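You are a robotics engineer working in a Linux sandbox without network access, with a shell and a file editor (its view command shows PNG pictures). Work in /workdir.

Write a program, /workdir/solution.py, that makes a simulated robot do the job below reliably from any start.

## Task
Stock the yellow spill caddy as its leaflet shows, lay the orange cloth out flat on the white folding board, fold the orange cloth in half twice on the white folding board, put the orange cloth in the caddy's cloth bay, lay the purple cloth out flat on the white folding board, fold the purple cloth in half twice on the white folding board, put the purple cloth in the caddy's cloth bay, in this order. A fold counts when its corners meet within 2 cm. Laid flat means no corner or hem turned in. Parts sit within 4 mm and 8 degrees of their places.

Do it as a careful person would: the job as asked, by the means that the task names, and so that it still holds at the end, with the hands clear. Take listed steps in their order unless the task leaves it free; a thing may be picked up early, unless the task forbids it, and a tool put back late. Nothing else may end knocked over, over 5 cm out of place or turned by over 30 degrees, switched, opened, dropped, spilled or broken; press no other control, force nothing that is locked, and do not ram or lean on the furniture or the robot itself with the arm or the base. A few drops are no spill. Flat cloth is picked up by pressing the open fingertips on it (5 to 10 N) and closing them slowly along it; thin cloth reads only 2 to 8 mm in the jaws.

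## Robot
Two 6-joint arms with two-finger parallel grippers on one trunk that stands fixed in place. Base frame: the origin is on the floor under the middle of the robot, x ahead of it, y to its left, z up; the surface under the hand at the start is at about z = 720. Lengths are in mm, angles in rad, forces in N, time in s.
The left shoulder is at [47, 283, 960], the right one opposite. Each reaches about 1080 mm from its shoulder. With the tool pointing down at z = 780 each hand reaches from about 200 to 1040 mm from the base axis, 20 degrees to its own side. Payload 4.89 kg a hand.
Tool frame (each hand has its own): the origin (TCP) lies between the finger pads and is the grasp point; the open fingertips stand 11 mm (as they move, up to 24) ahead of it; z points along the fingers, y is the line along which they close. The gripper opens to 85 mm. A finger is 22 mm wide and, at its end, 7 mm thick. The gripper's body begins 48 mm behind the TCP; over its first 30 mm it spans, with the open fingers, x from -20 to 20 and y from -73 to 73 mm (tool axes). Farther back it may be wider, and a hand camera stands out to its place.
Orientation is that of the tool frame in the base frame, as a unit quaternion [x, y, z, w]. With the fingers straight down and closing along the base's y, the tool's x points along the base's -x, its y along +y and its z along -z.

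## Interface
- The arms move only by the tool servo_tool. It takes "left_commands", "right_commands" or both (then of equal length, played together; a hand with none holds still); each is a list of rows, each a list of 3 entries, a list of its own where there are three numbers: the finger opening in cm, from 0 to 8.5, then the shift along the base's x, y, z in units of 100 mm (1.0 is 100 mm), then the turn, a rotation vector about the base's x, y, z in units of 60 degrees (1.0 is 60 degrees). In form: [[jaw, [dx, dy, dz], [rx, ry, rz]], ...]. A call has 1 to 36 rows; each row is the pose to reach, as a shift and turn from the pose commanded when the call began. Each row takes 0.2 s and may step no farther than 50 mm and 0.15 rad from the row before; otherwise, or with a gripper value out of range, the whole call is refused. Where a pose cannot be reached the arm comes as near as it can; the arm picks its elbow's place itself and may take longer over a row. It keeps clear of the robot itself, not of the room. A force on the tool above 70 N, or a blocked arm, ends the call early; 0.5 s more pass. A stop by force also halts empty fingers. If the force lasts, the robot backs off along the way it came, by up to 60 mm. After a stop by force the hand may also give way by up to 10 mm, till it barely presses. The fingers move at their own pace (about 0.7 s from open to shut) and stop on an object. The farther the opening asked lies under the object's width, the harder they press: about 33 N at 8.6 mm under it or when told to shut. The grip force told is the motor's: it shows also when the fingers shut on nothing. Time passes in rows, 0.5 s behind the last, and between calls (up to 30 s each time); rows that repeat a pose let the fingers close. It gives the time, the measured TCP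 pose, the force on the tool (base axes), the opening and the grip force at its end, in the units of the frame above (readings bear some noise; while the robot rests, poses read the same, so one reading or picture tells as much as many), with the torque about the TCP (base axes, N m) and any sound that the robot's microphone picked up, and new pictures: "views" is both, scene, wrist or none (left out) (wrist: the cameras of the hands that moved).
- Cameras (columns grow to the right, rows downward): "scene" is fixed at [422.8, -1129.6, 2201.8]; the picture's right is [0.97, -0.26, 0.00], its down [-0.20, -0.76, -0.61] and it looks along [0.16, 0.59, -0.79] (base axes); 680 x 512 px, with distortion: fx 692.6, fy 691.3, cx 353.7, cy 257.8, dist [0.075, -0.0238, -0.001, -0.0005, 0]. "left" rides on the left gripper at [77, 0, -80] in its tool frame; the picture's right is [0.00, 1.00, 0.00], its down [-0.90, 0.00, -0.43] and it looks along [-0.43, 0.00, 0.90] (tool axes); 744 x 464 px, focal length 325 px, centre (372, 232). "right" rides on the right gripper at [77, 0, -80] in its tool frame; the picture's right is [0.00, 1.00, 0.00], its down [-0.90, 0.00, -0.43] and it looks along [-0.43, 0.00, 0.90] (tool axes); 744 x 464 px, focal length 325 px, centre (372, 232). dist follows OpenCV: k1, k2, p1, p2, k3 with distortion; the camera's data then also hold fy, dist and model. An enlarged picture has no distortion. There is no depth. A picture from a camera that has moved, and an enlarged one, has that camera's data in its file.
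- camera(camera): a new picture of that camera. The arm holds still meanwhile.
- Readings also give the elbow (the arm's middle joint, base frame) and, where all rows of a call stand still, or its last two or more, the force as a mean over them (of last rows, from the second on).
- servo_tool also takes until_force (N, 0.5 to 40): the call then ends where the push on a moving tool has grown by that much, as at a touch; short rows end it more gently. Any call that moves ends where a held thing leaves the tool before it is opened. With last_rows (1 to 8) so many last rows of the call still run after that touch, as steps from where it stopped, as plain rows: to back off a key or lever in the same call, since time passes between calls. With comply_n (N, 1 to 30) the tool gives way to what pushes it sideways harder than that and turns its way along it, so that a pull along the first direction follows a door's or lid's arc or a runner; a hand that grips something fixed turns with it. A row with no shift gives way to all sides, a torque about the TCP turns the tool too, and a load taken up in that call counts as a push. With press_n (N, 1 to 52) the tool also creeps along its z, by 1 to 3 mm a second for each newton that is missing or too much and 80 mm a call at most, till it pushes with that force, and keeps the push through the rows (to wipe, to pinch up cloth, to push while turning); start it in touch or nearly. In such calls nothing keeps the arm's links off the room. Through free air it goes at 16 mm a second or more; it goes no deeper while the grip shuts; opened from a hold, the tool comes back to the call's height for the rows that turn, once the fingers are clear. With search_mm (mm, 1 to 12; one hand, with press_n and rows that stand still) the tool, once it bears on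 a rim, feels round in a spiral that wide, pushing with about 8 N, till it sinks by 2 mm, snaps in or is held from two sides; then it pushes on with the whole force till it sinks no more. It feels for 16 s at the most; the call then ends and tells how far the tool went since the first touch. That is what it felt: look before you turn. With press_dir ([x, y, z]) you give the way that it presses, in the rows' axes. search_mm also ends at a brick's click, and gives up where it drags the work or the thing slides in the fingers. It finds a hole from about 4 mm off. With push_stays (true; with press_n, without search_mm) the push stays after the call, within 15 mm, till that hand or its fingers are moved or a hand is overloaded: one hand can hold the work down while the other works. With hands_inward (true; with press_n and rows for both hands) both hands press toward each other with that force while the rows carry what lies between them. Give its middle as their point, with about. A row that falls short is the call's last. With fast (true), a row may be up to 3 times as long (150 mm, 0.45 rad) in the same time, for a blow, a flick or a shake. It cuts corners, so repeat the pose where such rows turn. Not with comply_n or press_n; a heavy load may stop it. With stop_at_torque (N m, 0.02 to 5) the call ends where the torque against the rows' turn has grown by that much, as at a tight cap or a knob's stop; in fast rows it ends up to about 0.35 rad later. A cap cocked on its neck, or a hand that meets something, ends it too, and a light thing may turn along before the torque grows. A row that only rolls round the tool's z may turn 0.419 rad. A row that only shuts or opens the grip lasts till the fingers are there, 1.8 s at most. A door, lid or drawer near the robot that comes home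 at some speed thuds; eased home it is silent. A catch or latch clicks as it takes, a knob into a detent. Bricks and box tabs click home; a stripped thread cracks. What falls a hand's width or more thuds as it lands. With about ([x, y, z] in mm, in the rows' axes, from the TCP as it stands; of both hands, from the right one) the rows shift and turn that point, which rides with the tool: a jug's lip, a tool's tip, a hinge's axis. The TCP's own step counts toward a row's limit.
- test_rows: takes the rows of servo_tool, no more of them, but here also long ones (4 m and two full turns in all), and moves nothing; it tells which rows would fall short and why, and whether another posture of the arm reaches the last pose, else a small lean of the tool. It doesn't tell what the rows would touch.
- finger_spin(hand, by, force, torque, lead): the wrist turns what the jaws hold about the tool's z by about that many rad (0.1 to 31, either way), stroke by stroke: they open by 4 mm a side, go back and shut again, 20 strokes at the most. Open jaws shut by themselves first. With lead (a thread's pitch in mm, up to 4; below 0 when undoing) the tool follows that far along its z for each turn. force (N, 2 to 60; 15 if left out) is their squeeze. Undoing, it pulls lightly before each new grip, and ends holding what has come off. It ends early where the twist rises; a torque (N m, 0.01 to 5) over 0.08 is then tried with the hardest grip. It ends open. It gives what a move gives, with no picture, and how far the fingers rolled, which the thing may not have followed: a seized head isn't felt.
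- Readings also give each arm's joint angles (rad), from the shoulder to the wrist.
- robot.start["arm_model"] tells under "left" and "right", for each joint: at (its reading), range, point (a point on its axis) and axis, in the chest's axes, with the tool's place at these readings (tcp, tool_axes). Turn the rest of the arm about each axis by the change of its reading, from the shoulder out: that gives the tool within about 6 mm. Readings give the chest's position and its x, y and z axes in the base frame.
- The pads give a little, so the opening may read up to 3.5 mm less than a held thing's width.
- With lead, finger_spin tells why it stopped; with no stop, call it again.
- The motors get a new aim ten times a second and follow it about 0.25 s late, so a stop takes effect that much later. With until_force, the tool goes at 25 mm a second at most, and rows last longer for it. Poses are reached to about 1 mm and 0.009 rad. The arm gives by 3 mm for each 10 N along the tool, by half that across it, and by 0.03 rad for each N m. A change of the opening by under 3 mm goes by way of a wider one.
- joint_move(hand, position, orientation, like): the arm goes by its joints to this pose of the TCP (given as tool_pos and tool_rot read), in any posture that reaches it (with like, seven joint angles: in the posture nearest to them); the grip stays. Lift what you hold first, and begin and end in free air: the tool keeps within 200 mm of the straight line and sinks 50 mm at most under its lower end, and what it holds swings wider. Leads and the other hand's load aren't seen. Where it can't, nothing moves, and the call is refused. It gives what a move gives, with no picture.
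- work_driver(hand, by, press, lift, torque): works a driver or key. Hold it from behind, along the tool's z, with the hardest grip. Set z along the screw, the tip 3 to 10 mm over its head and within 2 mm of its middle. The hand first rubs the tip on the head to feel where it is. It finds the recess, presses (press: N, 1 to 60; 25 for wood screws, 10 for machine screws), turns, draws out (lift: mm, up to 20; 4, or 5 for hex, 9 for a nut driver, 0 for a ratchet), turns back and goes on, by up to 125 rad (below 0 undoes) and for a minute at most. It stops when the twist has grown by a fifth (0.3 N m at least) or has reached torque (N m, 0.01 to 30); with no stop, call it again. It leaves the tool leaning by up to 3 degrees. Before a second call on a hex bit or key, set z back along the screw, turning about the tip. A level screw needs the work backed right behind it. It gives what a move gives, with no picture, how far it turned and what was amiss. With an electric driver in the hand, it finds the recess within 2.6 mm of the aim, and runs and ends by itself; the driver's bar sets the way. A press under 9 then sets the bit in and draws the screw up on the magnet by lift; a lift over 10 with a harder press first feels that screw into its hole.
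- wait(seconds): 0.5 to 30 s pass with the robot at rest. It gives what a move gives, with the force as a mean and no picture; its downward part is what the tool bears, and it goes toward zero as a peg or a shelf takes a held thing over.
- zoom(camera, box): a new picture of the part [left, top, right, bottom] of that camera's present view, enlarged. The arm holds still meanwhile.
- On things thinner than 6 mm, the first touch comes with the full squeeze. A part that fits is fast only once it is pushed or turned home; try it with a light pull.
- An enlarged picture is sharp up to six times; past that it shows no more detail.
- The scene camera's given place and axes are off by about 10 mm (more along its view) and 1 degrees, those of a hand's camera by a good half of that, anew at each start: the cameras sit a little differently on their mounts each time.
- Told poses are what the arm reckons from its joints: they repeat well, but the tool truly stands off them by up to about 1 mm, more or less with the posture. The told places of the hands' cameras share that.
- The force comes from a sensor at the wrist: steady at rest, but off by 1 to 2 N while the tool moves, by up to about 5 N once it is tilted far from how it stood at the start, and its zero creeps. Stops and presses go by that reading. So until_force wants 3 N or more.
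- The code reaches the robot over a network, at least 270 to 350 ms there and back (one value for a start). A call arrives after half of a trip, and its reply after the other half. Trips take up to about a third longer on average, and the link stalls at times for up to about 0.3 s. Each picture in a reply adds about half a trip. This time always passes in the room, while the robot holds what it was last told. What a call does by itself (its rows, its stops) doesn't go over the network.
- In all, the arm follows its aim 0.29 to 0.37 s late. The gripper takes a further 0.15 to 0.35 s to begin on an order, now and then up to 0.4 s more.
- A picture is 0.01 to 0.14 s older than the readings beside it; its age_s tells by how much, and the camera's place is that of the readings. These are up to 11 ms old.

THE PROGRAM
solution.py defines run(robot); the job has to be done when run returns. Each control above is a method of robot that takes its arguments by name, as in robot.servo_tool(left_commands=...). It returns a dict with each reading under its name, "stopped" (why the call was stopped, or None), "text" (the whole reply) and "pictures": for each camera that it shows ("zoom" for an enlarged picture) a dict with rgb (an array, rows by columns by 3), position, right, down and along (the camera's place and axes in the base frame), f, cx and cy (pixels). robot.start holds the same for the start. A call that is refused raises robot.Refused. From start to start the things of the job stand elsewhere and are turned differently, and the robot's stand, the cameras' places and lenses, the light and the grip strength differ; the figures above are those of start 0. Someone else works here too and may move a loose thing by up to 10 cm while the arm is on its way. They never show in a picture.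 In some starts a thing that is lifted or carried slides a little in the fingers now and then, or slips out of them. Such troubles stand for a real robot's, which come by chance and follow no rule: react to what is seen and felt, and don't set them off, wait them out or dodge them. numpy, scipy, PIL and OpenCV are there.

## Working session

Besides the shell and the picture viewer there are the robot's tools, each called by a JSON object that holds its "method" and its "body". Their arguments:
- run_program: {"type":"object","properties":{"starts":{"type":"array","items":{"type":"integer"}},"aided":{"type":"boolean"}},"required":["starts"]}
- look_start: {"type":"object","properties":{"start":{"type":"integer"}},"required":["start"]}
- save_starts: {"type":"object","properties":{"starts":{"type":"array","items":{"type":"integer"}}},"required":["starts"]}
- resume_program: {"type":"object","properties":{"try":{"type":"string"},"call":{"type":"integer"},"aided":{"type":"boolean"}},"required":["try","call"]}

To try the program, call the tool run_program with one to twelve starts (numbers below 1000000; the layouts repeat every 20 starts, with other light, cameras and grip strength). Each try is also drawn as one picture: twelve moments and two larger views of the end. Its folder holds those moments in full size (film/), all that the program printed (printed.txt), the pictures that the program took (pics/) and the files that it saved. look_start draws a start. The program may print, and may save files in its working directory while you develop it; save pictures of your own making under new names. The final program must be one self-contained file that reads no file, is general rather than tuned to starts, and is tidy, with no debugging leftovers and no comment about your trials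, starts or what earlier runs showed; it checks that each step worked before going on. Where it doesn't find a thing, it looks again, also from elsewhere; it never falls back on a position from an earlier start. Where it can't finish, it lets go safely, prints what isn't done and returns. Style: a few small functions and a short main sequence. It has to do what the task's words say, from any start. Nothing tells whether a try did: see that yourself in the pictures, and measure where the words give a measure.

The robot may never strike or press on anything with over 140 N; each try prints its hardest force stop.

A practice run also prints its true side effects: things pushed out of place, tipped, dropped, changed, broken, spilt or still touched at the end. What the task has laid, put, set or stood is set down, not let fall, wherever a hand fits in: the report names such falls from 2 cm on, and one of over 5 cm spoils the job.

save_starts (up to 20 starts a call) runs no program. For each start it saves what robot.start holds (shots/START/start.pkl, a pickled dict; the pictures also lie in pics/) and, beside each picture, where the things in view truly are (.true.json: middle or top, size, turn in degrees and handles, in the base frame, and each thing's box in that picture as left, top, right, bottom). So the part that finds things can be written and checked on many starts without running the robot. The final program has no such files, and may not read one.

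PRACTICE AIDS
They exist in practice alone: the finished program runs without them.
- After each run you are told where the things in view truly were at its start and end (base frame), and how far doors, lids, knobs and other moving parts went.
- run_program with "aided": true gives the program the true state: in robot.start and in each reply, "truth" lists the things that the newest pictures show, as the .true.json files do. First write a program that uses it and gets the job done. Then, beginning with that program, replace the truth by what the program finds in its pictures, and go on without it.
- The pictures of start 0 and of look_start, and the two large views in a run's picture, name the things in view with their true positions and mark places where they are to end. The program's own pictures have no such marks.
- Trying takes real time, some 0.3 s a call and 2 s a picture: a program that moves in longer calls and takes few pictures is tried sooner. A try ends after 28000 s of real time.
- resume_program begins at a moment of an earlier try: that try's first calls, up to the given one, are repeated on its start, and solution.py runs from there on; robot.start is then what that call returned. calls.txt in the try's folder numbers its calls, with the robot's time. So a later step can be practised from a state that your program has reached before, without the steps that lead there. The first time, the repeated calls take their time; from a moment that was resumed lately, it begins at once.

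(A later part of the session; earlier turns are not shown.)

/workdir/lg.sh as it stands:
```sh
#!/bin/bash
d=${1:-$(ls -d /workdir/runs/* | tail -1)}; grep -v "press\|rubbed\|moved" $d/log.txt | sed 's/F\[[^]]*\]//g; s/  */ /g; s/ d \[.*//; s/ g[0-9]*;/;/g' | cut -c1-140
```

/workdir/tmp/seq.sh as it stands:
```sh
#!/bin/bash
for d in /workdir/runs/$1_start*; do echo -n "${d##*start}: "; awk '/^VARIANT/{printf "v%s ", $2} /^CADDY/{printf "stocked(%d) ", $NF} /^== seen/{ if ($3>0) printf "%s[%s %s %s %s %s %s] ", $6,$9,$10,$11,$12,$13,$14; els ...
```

{"method": "run_program", "body": {"starts": [57,58,59,60,61,62,63,64,65,66,67,68], "aided": true}}

```text
start 57: the program ran to its end; ended at 1081 s after 475 calls; force stops 0; side effects: none; picture: runs/072_start57/film.png
truly, at the start (base frame, mm): spill caddy middle [845.0, -399.0, 735.0], turned -94.0 degrees; granule shaker middle [961.0, -219.0, 772.0], turned -86.0 degrees; degreaser bottle middle [763.0, -206.0, 767.0], turned -96.0 degrees; glove tube middle [624.0, -186.0, 762.0], turned -99.0 degrees; waste bag tube middle [887.0, -226.0, 762.0], turned -79.0 degrees; test strip tube middle [833.0, -216.0, 755.0], turned -88.0 degrees; bag tie tube middle [711.0, -185.0, 757.0], turned -98.0 degrees; orange cloth middle [704.0, 321.0, 736.0], its own corners [[745.0, 402.0, 721.0], [621.0, 398.0, 721.0], [648.0, 230.0, 724.0], [787.0, 245.0, 747.0]], 34% lying open; white folding board top [785.0, 30.0, 723.0], turned -90.0 degrees; caddy's cloth bay top [847.0, -368.0, 724.0], turned -94.0 degrees; purple cloth middle [919.0, 318.0, 733.0], its own corners [[958.0, 425.0, 732.0], [866.0, 414.0, 721.0], [864.0, 229.0, 721.0], [1009.0, 255.0, 721.0]], 34% lying open
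truly, at the end (base frame, mm): spill caddy middle [845.0, -399.0, 735.0], turned -94.0 degrees; granule shaker middle [968.0, -497.0, 776.0], turned -96.0 degrees; degreaser bottle middle [902.0, -491.0, 771.0], turned -96.0 degrees; glove tube middle [843.0, -486.0, 766.0], turned -96.0 degrees; waste bag tube middle [789.0, -482.0, 766.0], turned -98.0 degrees; test strip tube middle [740.0, -479.0, 759.0], turned -95.0 degrees; bag tie tube middle [698.0, -476.0, 761.0], turned -95.0 degrees; orange cloth middle [914.0, -372.0, 730.0], its own corners [[979.0, -449.0, 732.0], [968.0, -443.0, 725.0], [972.0, -442.0, 725.0], [982.0, -438.0, 728.0]], 26% lying open; white folding board top [785.0, 30.0, 723.0], turned -90.0 degrees; caddy's cloth bay top [847.0, -368.0, 724.0], turned -94.0 degrees; purple cloth middle [789.0, 27.0, 729.0], its own corners [[851.0, -47.0, 726.0], [850.0, -51.0, 727.0], [849.0, -48.0, 729.0], [844.0, -37.0, 731.0]], 28% lying open
DONE orange cloth 727.0
Not done: time cap

start 58: the program ran to its end; ended at 1074 s after 485 calls; force stops 0; side effects: none; picture: runs/072_start58/film.png
truly, at the start (base frame, mm): spill caddy middle [836.0, -396.0, 735.0], turned -97.0 degrees; granule shaker middle [978.0, -192.0, 772.0], turned -72.0 degrees; degreaser bottle middle [742.0, -216.0, 767.0], turned -91.0 degrees; glove tube middle [622.0, -253.0, 762.0], turned -94.0 degrees; waste bag tube middle [877.0, -207.0, 762.0], turned -96.0 degrees; test strip tube middle [825.0, -202.0, 755.0], turned -75.0 degrees; bag tie tube middle [694.0, -185.0, 757.0], turned -99.0 degrees; orange cloth middle [704.0, 321.0, 736.0], its own corners [[745.0, 402.0, 721.0], [621.0, 398.0, 721.0], [648.0, 230.0, 724.0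], [787.0, 245.0, 747.0]], 34% lying open; white folding board top [785.0, 30.0, 723.0], turned -90.0 degrees; caddy's cloth bay top [840.0, -366.0, 724.0], turned -97.0 degrees; purple cloth middle [919.0, 318.0, 733.0], its own corners [[958.0, 425.0, 732.0], [866.0, 414.0, 721.0], [864.0, 229.0, 721.0], [1009.0, 255.0, 721.0]], 34% lying open
truly, at the end (base frame, mm): spill caddy middle [836.0, -396.0, 735.0], turned -97.0 degrees; granule shaker middle [954.0, -500.0, 776.0], turned -97.0 degrees; degreaser bottle middle [887.0, -492.0, 771.0], turned -98.0 degrees; glove tube middle [828.0, -484.0, 766.0], turned -98.0 degrees; waste bag tube middle [775.0, -477.0, 766.0], turned -98.0 degrees; test strip tube middle [727.0, -471.0, 759.0], turned -98.0 degrees; bag tie tube middle [684.0, -465.0, 761.0], turned -98.0 degrees; orange cloth middle [906.0, -376.0, 730.0], its own corners [[974.0, -449.0, 726.0], [958.0, -442.0, 735.0], [949.0, -462.0, 729.0], [959.0, -453.0, 729.0]], 28% lying open; white folding board top [785.0, 30.0, 723.0], turned -90.0 degrees; caddy's cloth bay top [840.0, -366.0, 724.0], turned -97.0 degrees; purple cloth middle [789.0, 26.0, 725.0], its own corners [[930.0, 165.0, 739.0], [657.0, 168.0, 724.0], [658.0, -113.0, 726.0], [897.0, -77.0, 724.0]], 97% lying open
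DONE orange cloth 891.3
Not done: time cap

start 59: the program ran to its end; ended at 452 s after 214 calls; force stops 1, the hardest at 90 N; side effects: sk orange on the floor; picture: runs/072_start59/film.png
truly, at the start (base frame, mm): spill caddy middle [814.0, -406.0, 735.0], turned -83.0 degrees; granule shaker middle [931.0, -212.0, 772.0], turned -105.0 degrees; degreaser bottle middle [760.0, -212.0, 767.0], turned -96.0 degrees; glove tube middle [653.0, -202.0, 762.0], turned -102.0 degrees; waste bag tube middle [859.0, -231.0, 762.0], turned -111.0 degrees; test strip tube middle [840.0, -179.0, 755.0], turned -88.0 degrees; bag tie tube middle [701.0, -185.0, 757.0], turned -93.0 degrees; orange cloth middle [704.0, 321.0, 736.0], its own corners [[745.0, 402.0, 721.0], [621.0, 398.0, 721.0], [648.0, 230.0, 724.0], [787.0, 245.0, 747.0]], 34% lying open; white folding board top [785.0, 30.0, 723.0], turned -90.0 degrees; caddy's cloth bay top [810.0, -375.0, 724.0], turned -83.0 degrees; purple cloth middle [919.0, 318.0, 733.0], its own corners [[958.0, 425.0, 732.0], [866.0, 414.0, 721.0], [864.0, 229.0, 721.0], [1009.0, 255.0, 721.0]], 34% lying open
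truly, at the end (base frame, mm): spill caddy middle [814.0, -406.0, 735.0], turned -83.0 degrees; granule shaker middle [954.0, -478.0, 776.0], turned -83.0 degrees; degreaser bottle middle [886.0, -485.0, 771.0], turned -84.0 degrees; glove tube middle [828.0, -494.0, 766.0], turned -83.0 degrees; waste bag tube middle [774.0, -499.0, 766.0], turned -81.0 degrees; test strip tube middle [726.0, -505.0, 759.0], turned -82.0 degrees; bag tie tube middle [684.0, -509.0, 761.0], turned -83.0 degrees; orange cloth middle [563.0, 13.0, 18.0], its own corners [[621.0, 108.0, 5.0], [572.0, -104.0, 4.0], [599.0, -55.0, 11.0], [611.0, 74.0, 6.0]], 28% lying open; white folding board top [785.0, 30.0, 723.0], turned -90.0 degrees; caddy's cloth bay top [810.0, -375.0, 724.0], turned -83.0 degrees; purple cloth middle [919.0, 318.0, 733.0], its own corners [[958.0, 425.0, 732.0], [866.0, 414.0, 721.0], [864.0, 229.0, 721.0], [1009.0, 255.0, 721.0]], 34% lying open
Not done: a move was stopped (stopped in row 14 (left hand): the force on the tool passed its limit at 90 N (the readings are from after the stop); the commanded pose is now the measured one)

start 60: the program ran to its end; ended at 1064 s after 465 calls; force stops 0; side effects: none; picture: runs/072_start60/film.png
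truly, at the start (base frame, mm): spill caddy middle [798.0, -406.0, 735.0], turned -102.0 degrees; granule shaker middle [936.0, -196.0, 772.0], turned -97.0 degrees; degreaser bottle middle [741.0, -199.0, 767.0], turned -84.0 degrees; glove tube middle [620.0, -204.0, 762.0], turned -105.0 degrees; waste bag tube middle [879.0, -211.0, 762.0], turned -90.0 degrees; test strip tube middle [834.0, -180.0, 755.0], turned -93.0 degrees; bag tie tube middle [692.0, -209.0, 757.0], turned -108.0 degrees; orange cloth middle [704.0, 321.0, 736.0], its own corners [[745.0, 402.0, 721.0], [621.0, 398.0, 721.0], [648.0, 230.0, 724.0], [787.0, 245.0, 747.0]], 34% lying open; white folding board top [785.0, 30.0, 723.0], turned -90.0 degrees; caddy's cloth bay top [805.0, -376.0, 724.0], turned -102.0 degrees; purple cloth middle [919.0, 318.0, 733.0], its own corners [[958.0, 425.0, 732.0], [866.0, 414.0, 721.0], [864.0, 229.0, 721.0], [1009.0, 255.0, 721.0]], 34% lying open
truly, at the end (base frame, mm): spill caddy middle [798.0, -406.0, 735.0], turned -102.0 degrees; granule shaker middle [907.0, -520.0, 776.0], turned -103.0 degrees; degreaser bottle middle [842.0, -505.0, 771.0], turned -103.0 degrees; glove tube middle [784.0, -493.0, 766.0], turned -101.0 degrees; waste bag tube middle [730.0, -481.0, 766.0], turned -102.0 degrees; test strip tube middle [683.0, -471.0, 759.0], turned -101.0 degrees; bag tie tube middle [642.0, -462.0, 761.0], turned -100.0 degrees; orange cloth middle [775.0, 23.0, 735.0], its own corners [[769.0, 58.0, 725.0], [805.0, -151.0, 724.0], [765.0, 7.0, 724.0], [786.0, 168.0, 727.0]], 45% lying open; white folding board top [785.0, 30.0, 723.0], turned -90.0 degrees; caddy's cloth bay top [805.0, -376.0, 724.0], turned -102.0 degrees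; purple cloth middle [919.0, 318.0, 733.0], its own corners [[959.0, 426.0, 731.0], [866.0, 414.0, 721.0], [854.0, 228.0, 721.0], [1010.0, 256.0, 721.0]], 35% lying open
Not done: time cap

start 61: the program ran to its end; ended at 1089 s after 498 calls; force stops 0; side effects: none; picture: runs/072_start61/film.png
truly, at the start (base frame, mm): spill caddy middle [842.0, -416.0, 735.0], turned -93.0 degrees; granule shaker middle [929.0, -235.0, 772.0], turned -104.0 degrees; degreaser bottle middle [765.0, -204.0, 767.0], turned -98.0 degrees; glove tube middle [621.0, -204.0, 762.0], turned -89.0 degrees; waste bag tube middle [819.0, -241.0, 762.0], turned -72.0 degrees; test strip tube middle [871.0, -215.0, 755.0], turned -110.0 degrees; bag tie tube middle [671.0, -207.0, 757.0], turned -89.0 degrees; orange cloth middle [704.0, 322.0, 736.0], its own corners [[745.0, 402.0, 721.0], [621.0, 399.0, 721.0], [648.0, 231.0, 724.0], [787.0, 245.0, 747.0]], 34% lying open; white folding board top [785.0, 30.0, 723.0], turned -90.0 degrees; caddy's cloth bay top [844.0, -385.0, 724.0], turned -93.0 degrees; purple cloth middle [918.0, 319.0, 733.0], its own corners [[958.0, 426.0, 732.0], [865.0, 414.0, 721.0], [864.0, 229.0, 721.0], [1009.0, 256.0, 721.0]], 34% lying open
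truly, at the end (base frame, mm): spill caddy middle [842.0, -416.0, 735.0], turned -93.0 degrees; granule shaker middle [970.0, -510.0, 776.0], turned -93.0 degrees; degreaser bottle middle [903.0, -506.0, 771.0], turned -92.0 degrees; glove tube middle [843.0, -504.0, 766.0], turned -93.0 degrees; waste bag tube middle [788.0, -502.0, 766.0], turned -93.0 degrees; test strip tube middle [740.0, -500.0, 759.0], turned -91.0 degrees; bag tie tube middle [697.0, -497.0, 761.0], turned -93.0 degrees; orange cloth middle [911.0, -389.0, 729.0], its own corners [[977.0, -454.0, 725.0], [983.0, -446.0, 726.0], [983.0, -455.0, 730.0], [974.0, -457.0, 733.0]], 28% lying open; white folding board top [785.0, 30.0, 723.0], turned -90.0 degrees; caddy's cloth bay top [844.0, -385.0, 724.0], turned -93.0 degrees; purple cloth middle [773.0, -383.0, 729.0], its own corners [[707.0, -457.0, 725.0], [702.0, -455.0, 725.0], [701.0, -442.0, 729.0], [719.0, -441.0, 725.0]], 27% lying open
DONE orange cloth 628.3
Not done: time cap

start 62: the program ran to its end; ended at 1066 s after 479 calls; force stops 0; side effects: none; picture: runs/072_start62/film.png
truly, at the start (base frame, mm): spill caddy middle [829.0, -390.0, 735.0], turned -83.0 degrees; granule shaker middle [948.0, -196.0, 772.0], turned -84.0 degrees; degreaser bottle middle [755.0, -203.0, 767.0], turned -77.0 degrees; glove tube middle [627.0, -210.0, 762.0], turned -108.0 degrees; waste bag tube middle [891.0, -209.0, 762.0], turned -98.0 degrees; test strip tube middle [846.0, -195.0, 755.0], turned -91.0 degrees; bag tie tube middle [691.0, -184.0, 757.0], turned -79.0 degrees; orange cloth middle [704.0, 321.0, 736.0], its own corners [[745.0, 402.0, 721.0], [621.0, 398.0, 721.0], [648.0, 230.0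, 724.0], [787.0, 245.0, 747.0]], 34% lying open; white folding board top [785.0, 30.0, 723.0], turned -90.0 degrees; caddy's cloth bay top [825.0, -359.0, 724.0], turned -83.0 degrees; purple cloth middle [919.0, 318.0, 733.0], its own corners [[958.0, 425.0, 732.0], [866.0, 414.0, 721.0], [864.0, 229.0, 721.0], [1009.0, 255.0, 721.0]], 34% lying open
truly, at the end (base frame, mm): spill caddy middle [829.0, -390.0, 735.0], turned -83.0 degrees; granule shaker middle [969.0, -461.0, 776.0], turned -86.0 degrees; degreaser bottle middle [903.0, -469.0, 771.0], turned -85.0 degrees; glove tube middle [844.0, -477.0, 766.0], turned -83.0 degrees; waste bag tube middle [789.0, -483.0, 766.0], turned -84.0 degrees; test strip tube middle [742.0, -489.0, 759.0], turned -82.0 degrees; bag tie tube middle [699.0, -494.0, 761.0], turned -84.0 degrees; orange cloth middle [892.0, -352.0, 729.0], its own corners [[963.0, -415.0, 726.0], [968.0, -411.0, 726.0], [972.0, -407.0, 732.0], [958.0, -407.0, 734.0]], 28% lying open; white folding board top [785.0, 30.0, 723.0], turned -90.0 degrees; caddy's cloth bay top [825.0, -359.0, 724.0], turned -83.0 degrees; purple cloth middle [802.0, 25.0, 730.0], its own corners [[868.0, -39.0, 725.0], [862.0, -50.0, 732.0], [869.0, -46.0, 731.0], [851.0, -48.0, 732.0]], 27% lying open
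DONE orange cloth 647.7
Not done: time cap

start 63: the program ran to its end; ended at 1066 s after 482 calls; force stops 0; side effects: none; picture: runs/072_start63/film.png
truly, at the start (base frame, mm): spill caddy middle [847.0, -418.0, 735.0], turned -78.0 degrees; granule shaker middle [937.0, -202.0, 772.0], turned -77.0 degrees; degreaser bottle middle [743.0, -217.0, 767.0], turned -93.0 degrees; glove tube middle [614.0, -215.0, 762.0], turned -91.0 degrees; waste bag tube middle [873.0, -223.0, 762.0], turned -99.0 degrees; test strip tube middle [790.0, -214.0, 755.0], turned -90.0 degrees; bag tie tube middle [661.0, -197.0, 757.0], turned -96.0 degrees; orange cloth middle [704.0, 321.0, 736.0], its own corners [[745.0, 402.0, 721.0], [621.0, 398.0, 721.0], [648.0, 230.0, 724.0], [787.0, 245.0, 747.0]], 34% lying open; white folding board top [785.0, 30.0, 723.0], turned -90.0 degrees; caddy's cloth bay top [840.0, -387.0, 724.0], turned -78.0 degrees; purple cloth middle [919.0, 318.0, 733.0], its own corners [[958.0, 425.0, 732.0], [866.0, 414.0, 721.0], [864.0, 229.0, 721.0], [1009.0, 255.0, 721.0]], 34% lying open
truly, at the end (base frame, mm): spill caddy middle [847.0, -418.0, 735.0], turned -78.0 degrees; granule shaker middle [994.0, -477.0, 776.0], turned -81.0 degrees; degreaser bottle middle [928.0, -491.0, 771.0], turned -78.0 degrees; glove tube middle [869.0, -503.0, 766.0], turned -80.0 degrees; waste bag tube middle [817.0, -514.0, 766.0], turned -78.0 degrees; test strip tube middle [769.0, -524.0, 759.0], turned -77.0 degrees; bag tie tube middle [727.0, -533.0, 761.0], turned -77.0 degrees; orange cloth middle [907.0, -373.0, 729.0], its own corners [[983.0, -435.0, 733.0], [976.0, -424.0, 725.0], [981.0, -430.0, 725.0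], [989.0, -426.0, 730.0]], 27% lying open; white folding board top [785.0, 30.0, 723.0], turned -90.0 degrees; caddy's cloth bay top [840.0, -387.0, 724.0], turned -78.0 degrees; purple cloth middle [788.0, 46.0, 729.0], its own corners [[843.0, -31.0, 728.0], [839.0, -27.0, 724.0], [838.0, -30.0, 725.0], [852.0, -30.0, 726.0]], 27% lying open
DONE orange cloth 677.5
Not done: time cap

start 64: the program ran to its end; ended at 1038 s after 454 calls; force stops 0; side effects: none; picture: runs/072_start64/film.png
truly, at the start (base frame, mm): spill caddy middle [891.0, -396.0, 735.0], turned -88.0 degrees; granule shaker middle [985.0, -197.0, 772.0], turned -106.0 degrees; degreaser bottle middle [763.0, -212.0, 767.0], turned -121.0 degrees; glove tube middle [670.0, -272.0, 762.0], turned -103.0 degrees; waste bag tube middle [910.0, -229.0, 762.0], turned -82.0 degrees; test strip tube middle [853.0, -223.0, 755.0], turned -81.0 degrees; bag tie tube middle [653.0, -219.0, 757.0], turned -106.0 degrees; orange cloth middle [704.0, 321.0, 736.0], its own corners [[745.0, 402.0, 721.0], [621.0, 398.0, 721.0], [648.0, 230.0, 724.0], [787.0, 245.0, 747.0]], 34% lying open; white folding board top [785.0, 30.0, 723.0], turned -90.0 degrees; caddy's cloth bay top [890.0, -365.0, 724.0], turned -88.0 degrees; purple cloth middle [919.0, 318.0, 733.0], its own corners [[958.0, 425.0, 732.0], [866.0, 414.0, 721.0], [864.0, 229.0, 721.0], [1009.0, 255.0, 721.0]], 34% lying open
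truly, at the end (base frame, mm): spill caddy middle [891.0, -396.0, 735.0], turned -88.0 degrees; granule shaker middle [1025.0, -480.0, 776.0], turned -86.0 degrees; degreaser bottle middle [959.0, -482.0, 771.0], turned -89.0 degrees; glove tube middle [899.0, -484.0, 766.0], turned -89.0 degrees; waste bag tube middle [845.0, -485.0, 766.0], turned -90.0 degrees; test strip tube middle [796.0, -487.0, 759.0], turned -89.0 degrees; bag tie tube middle [753.0, -489.0, 761.0], turned -89.0 degrees; orange cloth middle [954.0, -362.0, 731.0], its own corners [[1019.0, -439.0, 731.0], [1009.0, -401.0, 725.0], [1011.0, -431.0, 725.0], [1025.0, -427.0, 725.0]], 26% lying open; white folding board top [785.0, 30.0, 723.0], turned -90.0 degrees; caddy's cloth bay top [890.0, -365.0, 724.0], turned -88.0 degrees; purple cloth middle [818.0, -371.0, 729.0], its own corners [[741.0, -438.0, 725.0], [755.0, -438.0, 725.0], [754.0, -433.0, 735.0], [756.0, -439.0, 728.0]], 27% lying open
DONE orange cloth 633.1
DONE purple cloth 1031.1

start 65: the program ran to its end; ended at 1115 s after 498 calls; force stops 0; side effects: none; picture: runs/072_start65/film.png
truly, at the start (base frame, mm): spill caddy middle [812.0, -410.0, 735.0], turned -91.0 degrees; granule shaker middle [924.0, -221.0, 772.0], turned -94.0 degrees; degreaser bottle middle [754.0, -234.0, 767.0], turned -101.0 degrees; glove tube middle [640.0, -244.0, 762.0], turned -89.0 degrees; waste bag tube middle [833.0, -256.0, 762.0], turned -100.0 degrees; test strip tube middle [811.0, -185.0, 755.0], turned -77.0 degrees; bag tie tube middle [703.0, -243.0, 757.0], turned -96.0 degrees; orange cloth middle [704.0, 321.0, 736.0], its own corners [[745.0, 402.0, 721.0], [621.0, 398.0, 721.0],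 [648.0, 230.0, 724.0], [787.0, 245.0, 747.0]], 34% lying open; white folding board top [785.0, 30.0, 723.0], turned -90.0 degrees; caddy's cloth bay top [813.0, -379.0, 724.0], turned -91.0 degrees; purple cloth middle [919.0, 318.0, 733.0], its own corners [[958.0, 425.0, 732.0], [866.0, 414.0, 721.0], [864.0, 229.0, 721.0], [1009.0, 255.0, 721.0]], 34% lying open
truly, at the end (base frame, mm): spill caddy middle [812.0, -410.0, 735.0], turned -91.0 degrees; granule shaker middle [941.0, -500.0, 776.0], turned -93.0 degrees; degreaser bottle middle [874.0, -499.0, 771.0], turned -91.0 degrees; glove tube middle [814.0, -498.0, 766.0], turned -92.0 degrees; waste bag tube middle [761.0, -497.0, 766.0], turned -92.0 degrees; test strip tube middle [714.0, -497.0, 759.0], turned -94.0 degrees; bag tie tube middle [670.0, -496.0, 761.0], turned -92.0 degrees; orange cloth middle [877.0, -379.0, 729.0], its own corners [[944.0, -450.0, 725.0], [942.0, -446.0, 728.0], [948.0, -441.0, 733.0], [939.0, -444.0, 733.0]], 27% lying open; white folding board top [785.0, 30.0, 723.0], turned -90.0 degrees; caddy's cloth bay top [813.0, -379.0, 724.0], turned -91.0 degrees; purple cloth middle [779.0, 13.0, 728.0], its own corners [[850.0, -53.0, 724.0], [852.0, -53.0, 727.0], [844.0, -49.0, 738.0], [847.0, -46.0, 724.0]], 27% lying open
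DONE orange cloth 620.0
Not done: time cap

start 66: the program ran to its end; ended at 1115 s after 496 calls; force stops 0; side effects: none; picture: runs/072_start66/film.png
truly, at the start (base frame, mm): spill caddy middle [855.0, -402.0, 735.0], turned -98.0 degrees; granule shaker middle [958.0, -213.0, 772.0], turned -74.0 degrees; degreaser bottle middle [762.0, -207.0, 767.0], turned -107.0 degrees; glove tube middle [650.0, -187.0, 762.0], turned -90.0 degrees; waste bag tube middle [876.0, -213.0, 762.0], turned -100.0 degrees; test strip tube middle [829.0, -184.0, 755.0], turned -91.0 degrees; bag tie tube middle [695.0, -186.0, 757.0], turned -88.0 degrees; orange cloth middle [704.0, 321.0, 736.0], its own corners [[745.0, 402.0, 721.0], [621.0, 398.0, 721.0], [648.0, 230.0, 724.0], [787.0, 245.0, 747.0]], 34% lying open; white folding board top [785.0, 30.0, 723.0], turned -90.0 degrees; caddy's cloth bay top [859.0, -371.0, 724.0], turned -98.0 degrees; purple cloth middle [919.0, 318.0, 733.0], its own corners [[958.0, 425.0, 732.0], [866.0, 414.0, 721.0], [864.0, 229.0, 721.0], [1009.0, 255.0, 721.0]], 34% lying open
truly, at the end (base frame, mm): spill caddy middle [855.0, -402.0, 735.0], turned -98.0 degrees; granule shaker middle [972.0, -507.0, 776.0], turned -100.0 degrees; degreaser bottle middle [905.0, -498.0, 771.0], turned -99.0 degrees; glove tube middle [847.0, -490.0, 766.0], turned -99.0 degrees; waste bag tube middle [794.0, -481.0, 766.0], turned -97.0 degrees; test strip tube middle [746.0, -475.0, 759.0], turned -98.0 degrees; bag tie tube middle [703.0, -469.0, 761.0], turned -100.0 degrees; orange cloth middle [927.0, -381.0, 730.0], its own corners [[989.0, -451.0, 725.0], [996.0, -441.0, 726.0], [995.0, -456.0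, 728.0], [980.0, -456.0, 733.0]], 28% lying open; white folding board top [785.0, 30.0, 723.0], turned -90.0 degrees; caddy's cloth bay top [859.0, -371.0, 724.0], turned -98.0 degrees; purple cloth middle [787.0, 47.0, 729.0], its own corners [[839.0, -29.0, 733.0], [840.0, -23.0, 724.0], [835.0, -30.0, 729.0], [848.0, -27.0, 733.0]], 27% lying open
DONE orange cloth 726.3
Not done: time cap

start 67: the program ran to its end; ended at 1101 s after 505 calls; force stops 0; side effects: none; picture: runs/072_start67/film.png
truly, at the start (base frame, mm): spill caddy middle [845.0, -418.0, 735.0], turned -113.0 degrees; granule shaker middle [984.0, -198.0, 772.0], turned -77.0 degrees; degreaser bottle middle [756.0, -195.0, 767.0], turned -85.0 degrees; glove tube middle [652.0, -196.0, 762.0], turned -92.0 degrees; waste bag tube middle [876.0, -207.0, 762.0], turned -92.0 degrees; test strip tube middle [829.0, -188.0, 755.0], turned -73.0 degrees; bag tie tube middle [704.0, -217.0, 757.0], turned -93.0 degrees; orange cloth middle [704.0, 321.0, 736.0], its own corners [[745.0, 402.0, 721.0], [621.0, 398.0, 721.0], [648.0, 230.0, 724.0], [787.0, 245.0, 747.0]], 34% lying open; white folding board top [785.0, 30.0, 723.0], turned -90.0 degrees; caddy's cloth bay top [857.0, -390.0, 724.0], turned -113.0 degrees; purple cloth middle [919.0, 318.0, 733.0], its own corners [[958.0, 425.0, 732.0], [866.0, 414.0, 721.0], [864.0, 229.0, 721.0], [1009.0, 255.0, 721.0]], 34% lying open
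truly, at the end (base frame, mm): spill caddy middle [845.0, -418.0, 735.0], turned -113.0 degrees; granule shaker middle [931.0, -549.0, 776.0], turned -114.0 degrees; degreaser bottle middle [869.0, -524.0, 771.0], turned -112.0 degrees; glove tube middle [815.0, -500.0, 766.0], turned -114.0 degrees; waste bag tube middle [765.0, -479.0, 766.0], turned -113.0 degrees; test strip tube middle [720.0, -460.0, 759.0], turned -114.0 degrees; bag tie tube middle [681.0, -444.0, 761.0], turned -115.0 degrees; orange cloth middle [923.0, -422.0, 728.0], its own corners [[973.0, -513.0, 730.0], [963.0, -506.0, 735.0], [952.0, -506.0, 729.0], [954.0, -509.0, 731.0]], 27% lying open; white folding board top [785.0, 30.0, 723.0], turned -90.0 degrees; caddy's cloth bay top [857.0, -390.0, 724.0], turned -113.0 degrees; purple cloth middle [775.0, 27.0, 729.0], its own corners [[843.0, -36.0, 733.0], [841.0, -43.0, 736.0], [846.0, -32.0, 735.0], [838.0, -34.0, 735.0]], 27% lying open
DONE orange cloth 671.5
Not done: time cap

start 68: the program ran to its end; ended at 1115 s after 473 calls; force stops 0; side effects: none; picture: runs/072_start68/film.png
truly, at the start (base frame, mm): spill caddy middle [853.0, -386.0, 735.0], turned -93.0 degrees; granule shaker middle [954.0, -205.0, 772.0], turned -81.0 degrees; degreaser bottle middle [766.0, -205.0, 767.0], turned -100.0 degrees; glove tube middle [623.0, -229.0, 762.0], turned -89.0 degrees; waste bag tube middle [878.0, -184.0, 762.0], turned -85.0 degrees; test strip tube middle [815.0, -217.0, 755.0], turned -87.0 degrees; bag tie tube middle [675.0, -219.0, 757.0], turned -90.0 degrees; orange cloth middle [704.0, 321.0, 736.0], its own corners [[745.0, 402.0, 721.0], [621.0, 398.0, 721.0], [648.0, 230.0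, 724.0], [787.0, 245.0, 747.0]], 34% lying open; white folding board top [785.0, 30.0, 723.0], turned -90.0 degrees; caddy's cloth bay top [854.0, -355.0, 724.0], turned -93.0 degrees; purple cloth middle [919.0, 318.0, 733.0], its own corners [[958.0, 425.0, 732.0], [866.0, 414.0, 721.0], [864.0, 229.0, 721.0], [1009.0, 255.0, 721.0]], 34% lying open
truly, at the end (base frame, mm): spill caddy middle [853.0, -386.0, 735.0], turned -93.0 degrees; granule shaker middle [979.0, -481.0, 776.0], turned -95.0 degrees; degreaser bottle middle [911.0, -478.0, 771.0], turned -93.0 degrees; glove tube middle [851.0, -474.0, 766.0], turned -93.0 degrees; waste bag tube middle [798.0, -470.0, 766.0], turned -94.0 degrees; test strip tube middle [749.0, -467.0, 759.0], turned -92.0 degrees; bag tie tube middle [707.0, -466.0, 761.0], turned -92.0 degrees; orange cloth middle [771.0, 31.0, 730.0], its own corners [[829.0, -44.0, 736.0], [819.0, -21.0, 724.0], [828.0, -40.0, 724.0], [835.0, -38.0, 724.0]], 27% lying open; white folding board top [785.0, 30.0, 723.0], turned -90.0 degrees; caddy's cloth bay top [854.0, -355.0, 724.0], turned -93.0 degrees; purple cloth middle [919.0, 318.0, 733.0], its own corners [[958.0, 425.0, 732.0], [866.0, 414.0, 721.0], [864.0, 229.0, 721.0], [1009.0, 255.0, 721.0]], 34% lying open
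Not done: time cap
```

```bash
cd /workdir; tmp/seq.sh 072 | cut -c1-900; python3 tmp/folds.py 072; grep -h "^CAL" runs/072_start57/log.txt | rev | cut -c1-60 | rev
```

```text
57: v01 stocked(256) 0.34 fe 0.58 T153 0.65 S 0.77 T106 0.75 S 0.95 Q-23.4 1.0 Q-8.4 1.0 FOLD 0.51[6 7 274 274 277 277] FOLD 0.26[2 7 9 9 11 13] BAY 0.26[4 11 12 12 14 15] DONE(727) 0.34 fe 0.55 T-106 0.56 S 0.66 T97 0.63 T50 0.65 S 0.98 Q9.1 1.0 FOLD 0.51[4 7 274 275 276 277] FOLD 
58: v01 stocked(251) 0.34 fe 0.57 T154 0.6 fe 0.89 ! 0.85 T65 0.85 S 0.98 Q16.6 0.99 FOLD 0.51[7 7 272 276 276 280] FOLD 0.27[6 8 8 11 13 18] ! 0.28[6 10 12 12 16 20] ! 0.29[6 10 13 15 16 20] ! 0.29[7 10 13 14 17 20] BAY 0.28[13 13 16 20 23 28] DONE(891) 0.34 fe 0.46 fe 0.54 fe 0.64 T77 0.68 S 
59: v11 stocked(246) 0.34 fe 0.64 T-97 0.76 S 0.98 Q-12.8 1.0 ! 
60: v01 stocked(247) 0.34 fe 0.62 S 0.96 T-174 0.93 S 0.98 T81 0.91 S 0.98 T-86 0.83 ! 0.82 T60 0.8 D 0.42 fe 0.43 D 0.36 D 0.41 D 0.5 D 0.48 fe 0.47 D 0.46 T145 0.48 D 0.48 D 0.49 D 0.47 D 
61: v00 stocked(247) 0.34 fe 0.64 S 0.99 Q5.8 0.99 FOLD 0.52[5 5 275 276 277 278] FOLD 0.28[5 6 8 9 10 11] BAY 0.28[8 9 9 10 10 15] DONE(628) 0.34 fe 0.46 T-97 0.57 ! 0.56 T108 0.59 fe 0.74 S 0.95 Q9.9 0.97 FOLD 0.52[4 10 269 270 275 276] FOLD 0.29[5 7 11 12 14 15] BAY 
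62: v10 ! stocked(291) 0.34 fe 0.7 S 0.96 Q6.3 0.99 FOLD 0.53[4 6 274 274 279 279] FOLD 0.28[2 8 9 10 11 15] BAY 0.28[6 8 12 13 13 14] DONE(647) 0.34 fe 0.33 D 0.47 S 0.59 T107 0.58 S 0.79 T96 0.75 S 0.99 Q13.4 0.98 FOLD 0.52[8 15 269 275 276 282] FOLD 
63: v00 stocked(250) 0.34 fe 0.57 T159 0.6 S 0.72 T101 0.68 S 0.96 Q-17.4 1.0 FOLD 0.52[5 5 271 273 274 276] FOLD 0.27[4 6 8 9 11 12] BAY 0.27[8 10 10 11 14 15] DONE(677) 0.34 fe 0.32 fe 0.37 fe 0.54 fe 0.87 S 0.85 T-92 0.87 S 1.0 Q-14.5 1.0 FOLD 0.52[4 5 274 274 274 274] FOLD 
64: v10 stocked(257) 0.34 fe 0.6 T-102 0.63 S 0.99 Q-19.7 1.0 FOLD 0.52[3 4 274 274 277 277] FOLD 0.26[4 8 10 12 13 14] BAY 0.26[13 15 15 30 31 40] DONE(633) 0.34 fe 0.34 fe 0.64 T-115 0.71 S 0.99 Q13.2 0.99 FOLD 0.52[6 13 274 275 278 279] FOLD 0.26[4 9 12 14 20 22] BAY 0.27[3 9 11 14 15 17] DONE(1031) 
65: v01 stocked(256) 0.34 fe 0.64 S 0.98 Q9.7 1.0 FOLD 0.51[3 5 274 275 278 279] FOLD 0.28[3 6 9 9 10 11] BAY 0.27[5 6 9 9 11 13] DONE(620) 0.34 fe 0.5 T-96 0.58 S 0.74 T90 0.69 T51 0.71 ! 0.69 S 0.88 T88 0.78 S 0.97 Q-23.0 0.99 FOLD 0.51[7 13 271 274 275 277] FOLD 
66: v01 stocked(273) 0.34 fe 0.64 S 0.99 Q8.7 1.0 FOLD 0.51[4 4 275 277 278 280] FOLD 0.28[4 8 9 13 13 14] ! 0.28[4 7 7 14 14 15] BAY 0.28[8 12 13 15 16 23] DONE(726) 0.34 fe 0.31 fe 0.46 fe 0.59 S 0.9 T-88 0.93 S 0.99 Q-11.4 1.0 Q-6.1 1.0 FOLD 0.53[6 12 269 271 275 276] FOLD 
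67: v01 stocked(239) 0.34 fe 0.58 T164 0.67 S 0.73 T106 0.72 S 0.95 Q21.3 0.97 FOLD 0.51[5 9 272 273 276 277] FOLD 0.27[4 4 7 20 21 22] BAY 0.27[4 10 13 13 19 22] DONE(671) 0.34 fe 0.53 fe 0.43 T-167 0.41 fe 0.49 S 0.67 T92 0.67 T60 0.68 S 0.99 Q11.3 1.0 Q10.7 0.99 FOLD 0.5[4 8 275 276 277 278] FOLD 
68: v11 stocked(253) 0.34 fe 0.66 T6 0.89 S ! 0.28 D 0.3 D 0.32 fe 0.34 fe 0.36 D 0.42 fe 0.45 D 0.47 S 0.55 T174 0.54 S 0.78 T88 0.76 S 0.98 Q-28.6 1.0 Q-12.0 0.99 Q-7.2 0.98 FOLD 0.52[21 21 259 261 267 268] FOLD 
57 01 O F1 0.99 ['2.0', '1.6'] landed [[-19, -2], [-19, 3]] after [[3, 0], [-5, 3]] low moved [[1, 1], [-1, -1]] hems 273 275
57 01 O    F2 ['2.4', '2.8'] landed [-16.0, 1.0] after [8.0, -3.0] top [[7, -6], [8, 0]] low [[0, 1], [0, -1]] low moved [-8.0, -5.0] max 13
57 01 O        BAY [['3.6']] 13 -> 15
57 01 P F1 0.99 ['2.0', '2.0'] landed [[-20, -3], [-20, -1]] after [[3, -1], [6, -2]] low moved [[5, 1], [-2, -1]] hems 279 273
58 01 O F1 1.00 ['1.6', '2.0'] landed [[-25, 2], [-18, -2]] after [[-6, 4], [4, -4]] low moved [[1, -1], [-2, -2]] hems 280 271
58 01 O    F2 ['2.3', '2.3'] landed [-18.0, 0.0] after [2.0, 1.0] top [[10, 0], [-8, 2]] low [[-2, -2], [2, 2]] low moved [-4.0, -5.0] max 18
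58 01 O        BAY [['3.1']] 20 -> 28
61 00 O F1 0.97 ['1.9', '1.9'] landed [[-23, -1], [-20, 0]] after [[-1, 1], [4, -2]] low moved [[4, -2], [0, 0]] hems 276 277
61 00 O    F2 ['2.6', '2.6'] landed [-16.0, 0.0] after [4.0, -0.0] top [[8, -1], [0, 0]] low [[0, 1], [0, -1]] low moved [12.0, 7.0] max 11
61 00 O        BAY [['3.2']] 11 -> 15
61 00 P F1 0.96 ['1.9', '1.9'] landed [[-17, -2], [-18, -2]] after [[3, 1], [7, -6]] low moved [[8, -1], [0, 1]] hems 276 271
61 00 P    F2 ['2.6', '1.9'] landed [-14.0, 10.0] after [0.0, 8.0] top [[6, 6], [-6, 11]] low [[0, -2], [0, 2]] low moved [10.0, 0.0] max 15
62 10 O F1 0.97 ['1.7', '2.0'] landed [[-21, -2], [-22, -3]] after [[0, 0], [3, -5]] low moved [[4, -1], [0, 1]] hems 279 276
62 10 O    F2 ['2.3', '2.3'] landed [-20.0, -2.0] after [-0.0, -1.0] top [[7, -1], [-8, -1]] low [[0, 0], [0, 0]] low moved [13.0, 9.0] max 15
62 10 O        BAY [['3.3']] 16 -> 14
62 10 P F1 0.99 ['1.7', '2.0'] landed [[-11, -2], [-22, -5]] after [[10, -6], [-1, -7]] low moved [[2, 9], [-1, 0]] hems 278 266
63 00 O F1 0.98 ['1.7', '1.7'] landed [[-20, 0], [-20, 4]] after [[2, 3], [1, 2]] low moved [[1, -1], [0, 1]] hems 275 275
63 00 O    F2 ['2.3', '2.3'] landed [-16.0, -1.0] after [6.0, -2.0] top [[4, -4], [8, 0]] low [[-2, 2], [2, -2]] low moved [-3.0, 0.0] max 12
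63 00 O        BAY [['3.6']] 13 -> 15
63 00 P F1 0.97 ['1.7', '2.1'] landed [[-12, -2], [-16, 1]] after [[1, 0], [3, 0]] low moved [[-3, 0], [3, 0]] hems 276 274
64 10 O F1 0.98 ['2.1', '1.5'] landed [[-21, -5], [-16, 2]] after [[3, -3], [-1, 0]] low moved [[1, 0], [-3, -2]] hems 272 275
64 10 O    F2 ['2.9', '2.5'] landed [-14.0, 2.0] after [10.0, -2.0] top [[8, -4], [10, 0]] low [[-2, -1], [2, 1]] low moved [-5.0, -4.0] max 14
64 10 O        BAY [['4.0']] 15 -> 40
64 10 P F1 1.00 ['2.1', '2.1'] landed [[-18, 0], [-19, -2]] after [[2, 1], [5, -4]] low moved [[1, 0], [0, -1]] hems 274 273
64 10 P    F2 ['2.5', '2.5'] landed [-14.0, -2.0] after [13.0, -4.0] top [[17, -4], [9, -4]] low [[0, 2], [0, -2]] low moved [-0.0, -8.0] max 22
64 10 P        BAY [['4.0']] 22 -> 17
65 01 O F1 0.98 ['2.0', '2.0'] landed [[-20, -2], [-23, -2]] after [[1, -1], [-1, -4]] low moved [[-1, 0], [4, 1]] hems 278 276
65 01 O    F2 ['2.4', '2.4'] landed [-22.0, 2.0] after [1.0, 0.0] top [[6, 1], [-4, 0]] low [[0, 1], [0, -1]] low moved [5.0, 4.0] max 11
65 01 O        BAY [['3.2']] 11 -> 13
65 01 P F1 1.00 ['1.5', '1.5'] landed [[-18, 3], [-21, -3]] after [[6, 4], [4, -2]] low moved [[0, 1], [2, 2]] hems 277 272
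66 01 O F1 1.00 ['2.1', '2.1'] landed [[-23, -2], [-20, 0]] after [[-2, 2], [2, -3]] low moved [[6, -3], [0, 0]] hems 279 278
66 01 O    F2 ['2.3', '2.7'] landed [-20.0, -4.0] after [-2.0, -5.0] top [[6, -4], [-8, -6]] low [[0, -2], [0, 2]] low moved [18.0, 6.0] max 14
66 01 O        BAY [['3.6']] 15 -> 23
66 01 P F1 0.99 ['2.1', '2.1'] landed [[-16, -5], [-12, 3]] after [[8, -5], [6, 2]] low moved [[-4, 2], [1, 1]] hems 271 275
67 01 O F1 0.99 ['2.0', '2.0'] landed [[-22, 0], [-18, -4]] after [[-2, 1], [6, -4]] low moved [[0, -1], [-1, -2]] hems 279 271
67 01 O    F2 ['2.4', '2.4'] landed [-19.0, 2.0] after [9.0, 4.0] top [[20, 4], [-2, 3]] low [[0, 0], [0, 0]] low moved [-2.0, -4.0] max 22
67 01 O        BAY [['3.7']] 21 -> 22
67 01 P F1 0.99 ['2.0', '2.0'] landed [[-20, -2], [-19, -1]] after [[7, -2], [1, -1]] low moved [[1, 3], [-2, -1]] hems 278 273
68 11 O F1 0.96 ['2.0', '2.0'] landed [[-5, 5], [-23, -6]] after [[19, 9], [-8, 2]] low moved [[0, -2], [15, -3]] hems 269 258bash: rev: command not found
bash: rev: command not found
```

```bash
cd /workdir; grep -h "^CAL" runs/072_start57/log.txt | sed 's/.*} //'; grep -h TROUBLE runs/072_start*/log.txt | cut -c1-200; echo; ./lg.sh runs/072_start59 | tail -32; tail -12 runs/072_start59/calls.txt
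```

```text
/workdir/runs/072_start57
TROUBLE orange cloth the cloth is not in the fingers 371.8
TROUBLE orange cloth the edge of the cloth was missed or crumpled 676.7
TROUBLE orange cloth the edge of the cloth was missed or crumpled 738.5
TROUBLE orange cloth the edge of the cloth was missed or crumpled 801.1
TROUBLE orange cloth a move was stopped (stopped in row 2 (right hand): the held thing left the tool; the commanded pose is now the measured one) 417.6
TROUBLE orange cloth the cloth is not in the fingers 532.0
TROUBLE purple cloth the cloth is not in the fingers 714.2
TROUBLE bag tie tube a move was stopped (stopped in row 9 (right hand): the held thing left the tool; the commanded pose is now the measured one) [ 684.2 -310.4  837.2] 252.9
TROUBLE purple cloth the cloth is not in the fingers 807.6
TROUBLE orange cloth the edge of the cloth was missed or crumpled 608.7
TROUBLE orange cloth a move was stopped (stopped in row 14 (right hand): the held thing left the tool; the commanded pose is now the measured one) 347.1

 rated 0.59 [((1.2), ([660., 103.])), ((2.3), ([779., 159.])), ((1.4), ([801., 382.])), ((1.8), ([559., 352.]))]
 pairs [((5.0), 'turn_heap'), ((5.1), 'turn_heap'), ((5.2), 'turn_heap'), ((6.9), 'fetch')]
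 TURN -97
 slid t=297.8 l [692 30 740] w72.8; 
 slid t=300.1 l [760 30 740] w72.8; 
 slid t=304.2 l [761 30 740] w72.8; 
 true [[920, -60, 724], [824, 201, 724], [594, 49, 733], [704, -44, 727]] open 0.76 top 747.0
== seen 0 orange open 0.76 top 747.0 [144 217 273 276 278 344]
 flat? 0.70 [232.3 275.1 273.3 155.2] 16.8 [(110, (1.3)), (80, (1.5)), (82, (2.0)), (77, (0.4))]
 rated 0.7 [((0.9), ([918., -58.])), ((1.2), ([824., 200.])), ((2.7), ([598., 47.])), ((2.5), ([687., -80.]))]
 pairs [((2.4), 'spread'), ((7.4), 'turn_heap'), ((7.6), 'turn_heap'), ((9.2), 'fetch')]
 close look [823.6 200.3] [(([824.1, 201.3]), -108, 82, (1.1))]
 close look [918.4 -58. ] [(([919.5, -59.1]), 146, 76, (1.0))]
 pinched t=331.6 l [819 163 749] w2.4; r [890 -31 750] w2.4; 
 SPREAD far
 true [[928, -108, 726], [923, 166, 724], [657, 180, 732], [647, -94, 724]] open 0.98 top 733.0
== seen 0 orange open 0.98 top 733.0 [266 274 274 281 379 396]
 flat? 0.91 [277.8 269.6 267.2 271.4] 12.3 [(86, (2.5)), (71, (0.8)), (75, (3.0)), (85, (0.2))]
 rectangle? [277.8 269.6 267.2 271.4] 12.3 0.93
 SQUARE -12.8
 slid t=374.1 l [872 137 740] w72.8; r [707 -66 741] w72.4; 
 true [[926, -109, 726], [929, 168, 724], [658, 179, 732], [645, -97, 724]] open 1.0 top 732.0
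== seen 0 orange open 1.0 top 732.0 [271 276 277 281 388 393]
 flat? 0.93 [279.7 272.5 269.9 272.6] 12.4 [(85, (2.5)), (71, (0.6)), (80, (1.7)), (89, (0.5))]
 rectangle? [279.7 272.5 269.9 272.6] 12.4 0.95
 slid t=393.7 l [663 124 740] w72.8; r [663 -65 740] w72.8; 
 true [[845, -104, 727], [836, 170, 724], [558, 167, 723], [572, -107, 708]] open 0.99 top 731.0
 rectangle? [269.3 269.5 275.3 270.9] 12.5 0.92
== edge orange open 0.99 top 731.0 [274 274 275 278 383 395]
 front [ 562.9 -105.8 842.5 -102.5 836. 166.9 560.5 164.8]
TROUBLE orange cloth a move was stopped (stopped in row 2 (right hand): the held thing left the tool; the commanded pose is now the measured
Not done: a move was stopped (stopped in row 14 (left hand): the force on the tool passed its limit at 90 N (the readings are from after the
203 408.4 s camera
204 408.9 s camera
205 412.0 s servo_tool
206 416.1 s servo_tool
207 417.6 s servo_tool
208 419.7 s servo_tool
209 425.1 s servo_tool
210 433.3 s servo_tool
211 441.4 s servo_tool
212 442.9 s servo_tool
213 447.2 s servo_tool
214 452.2 s servo_tool
```

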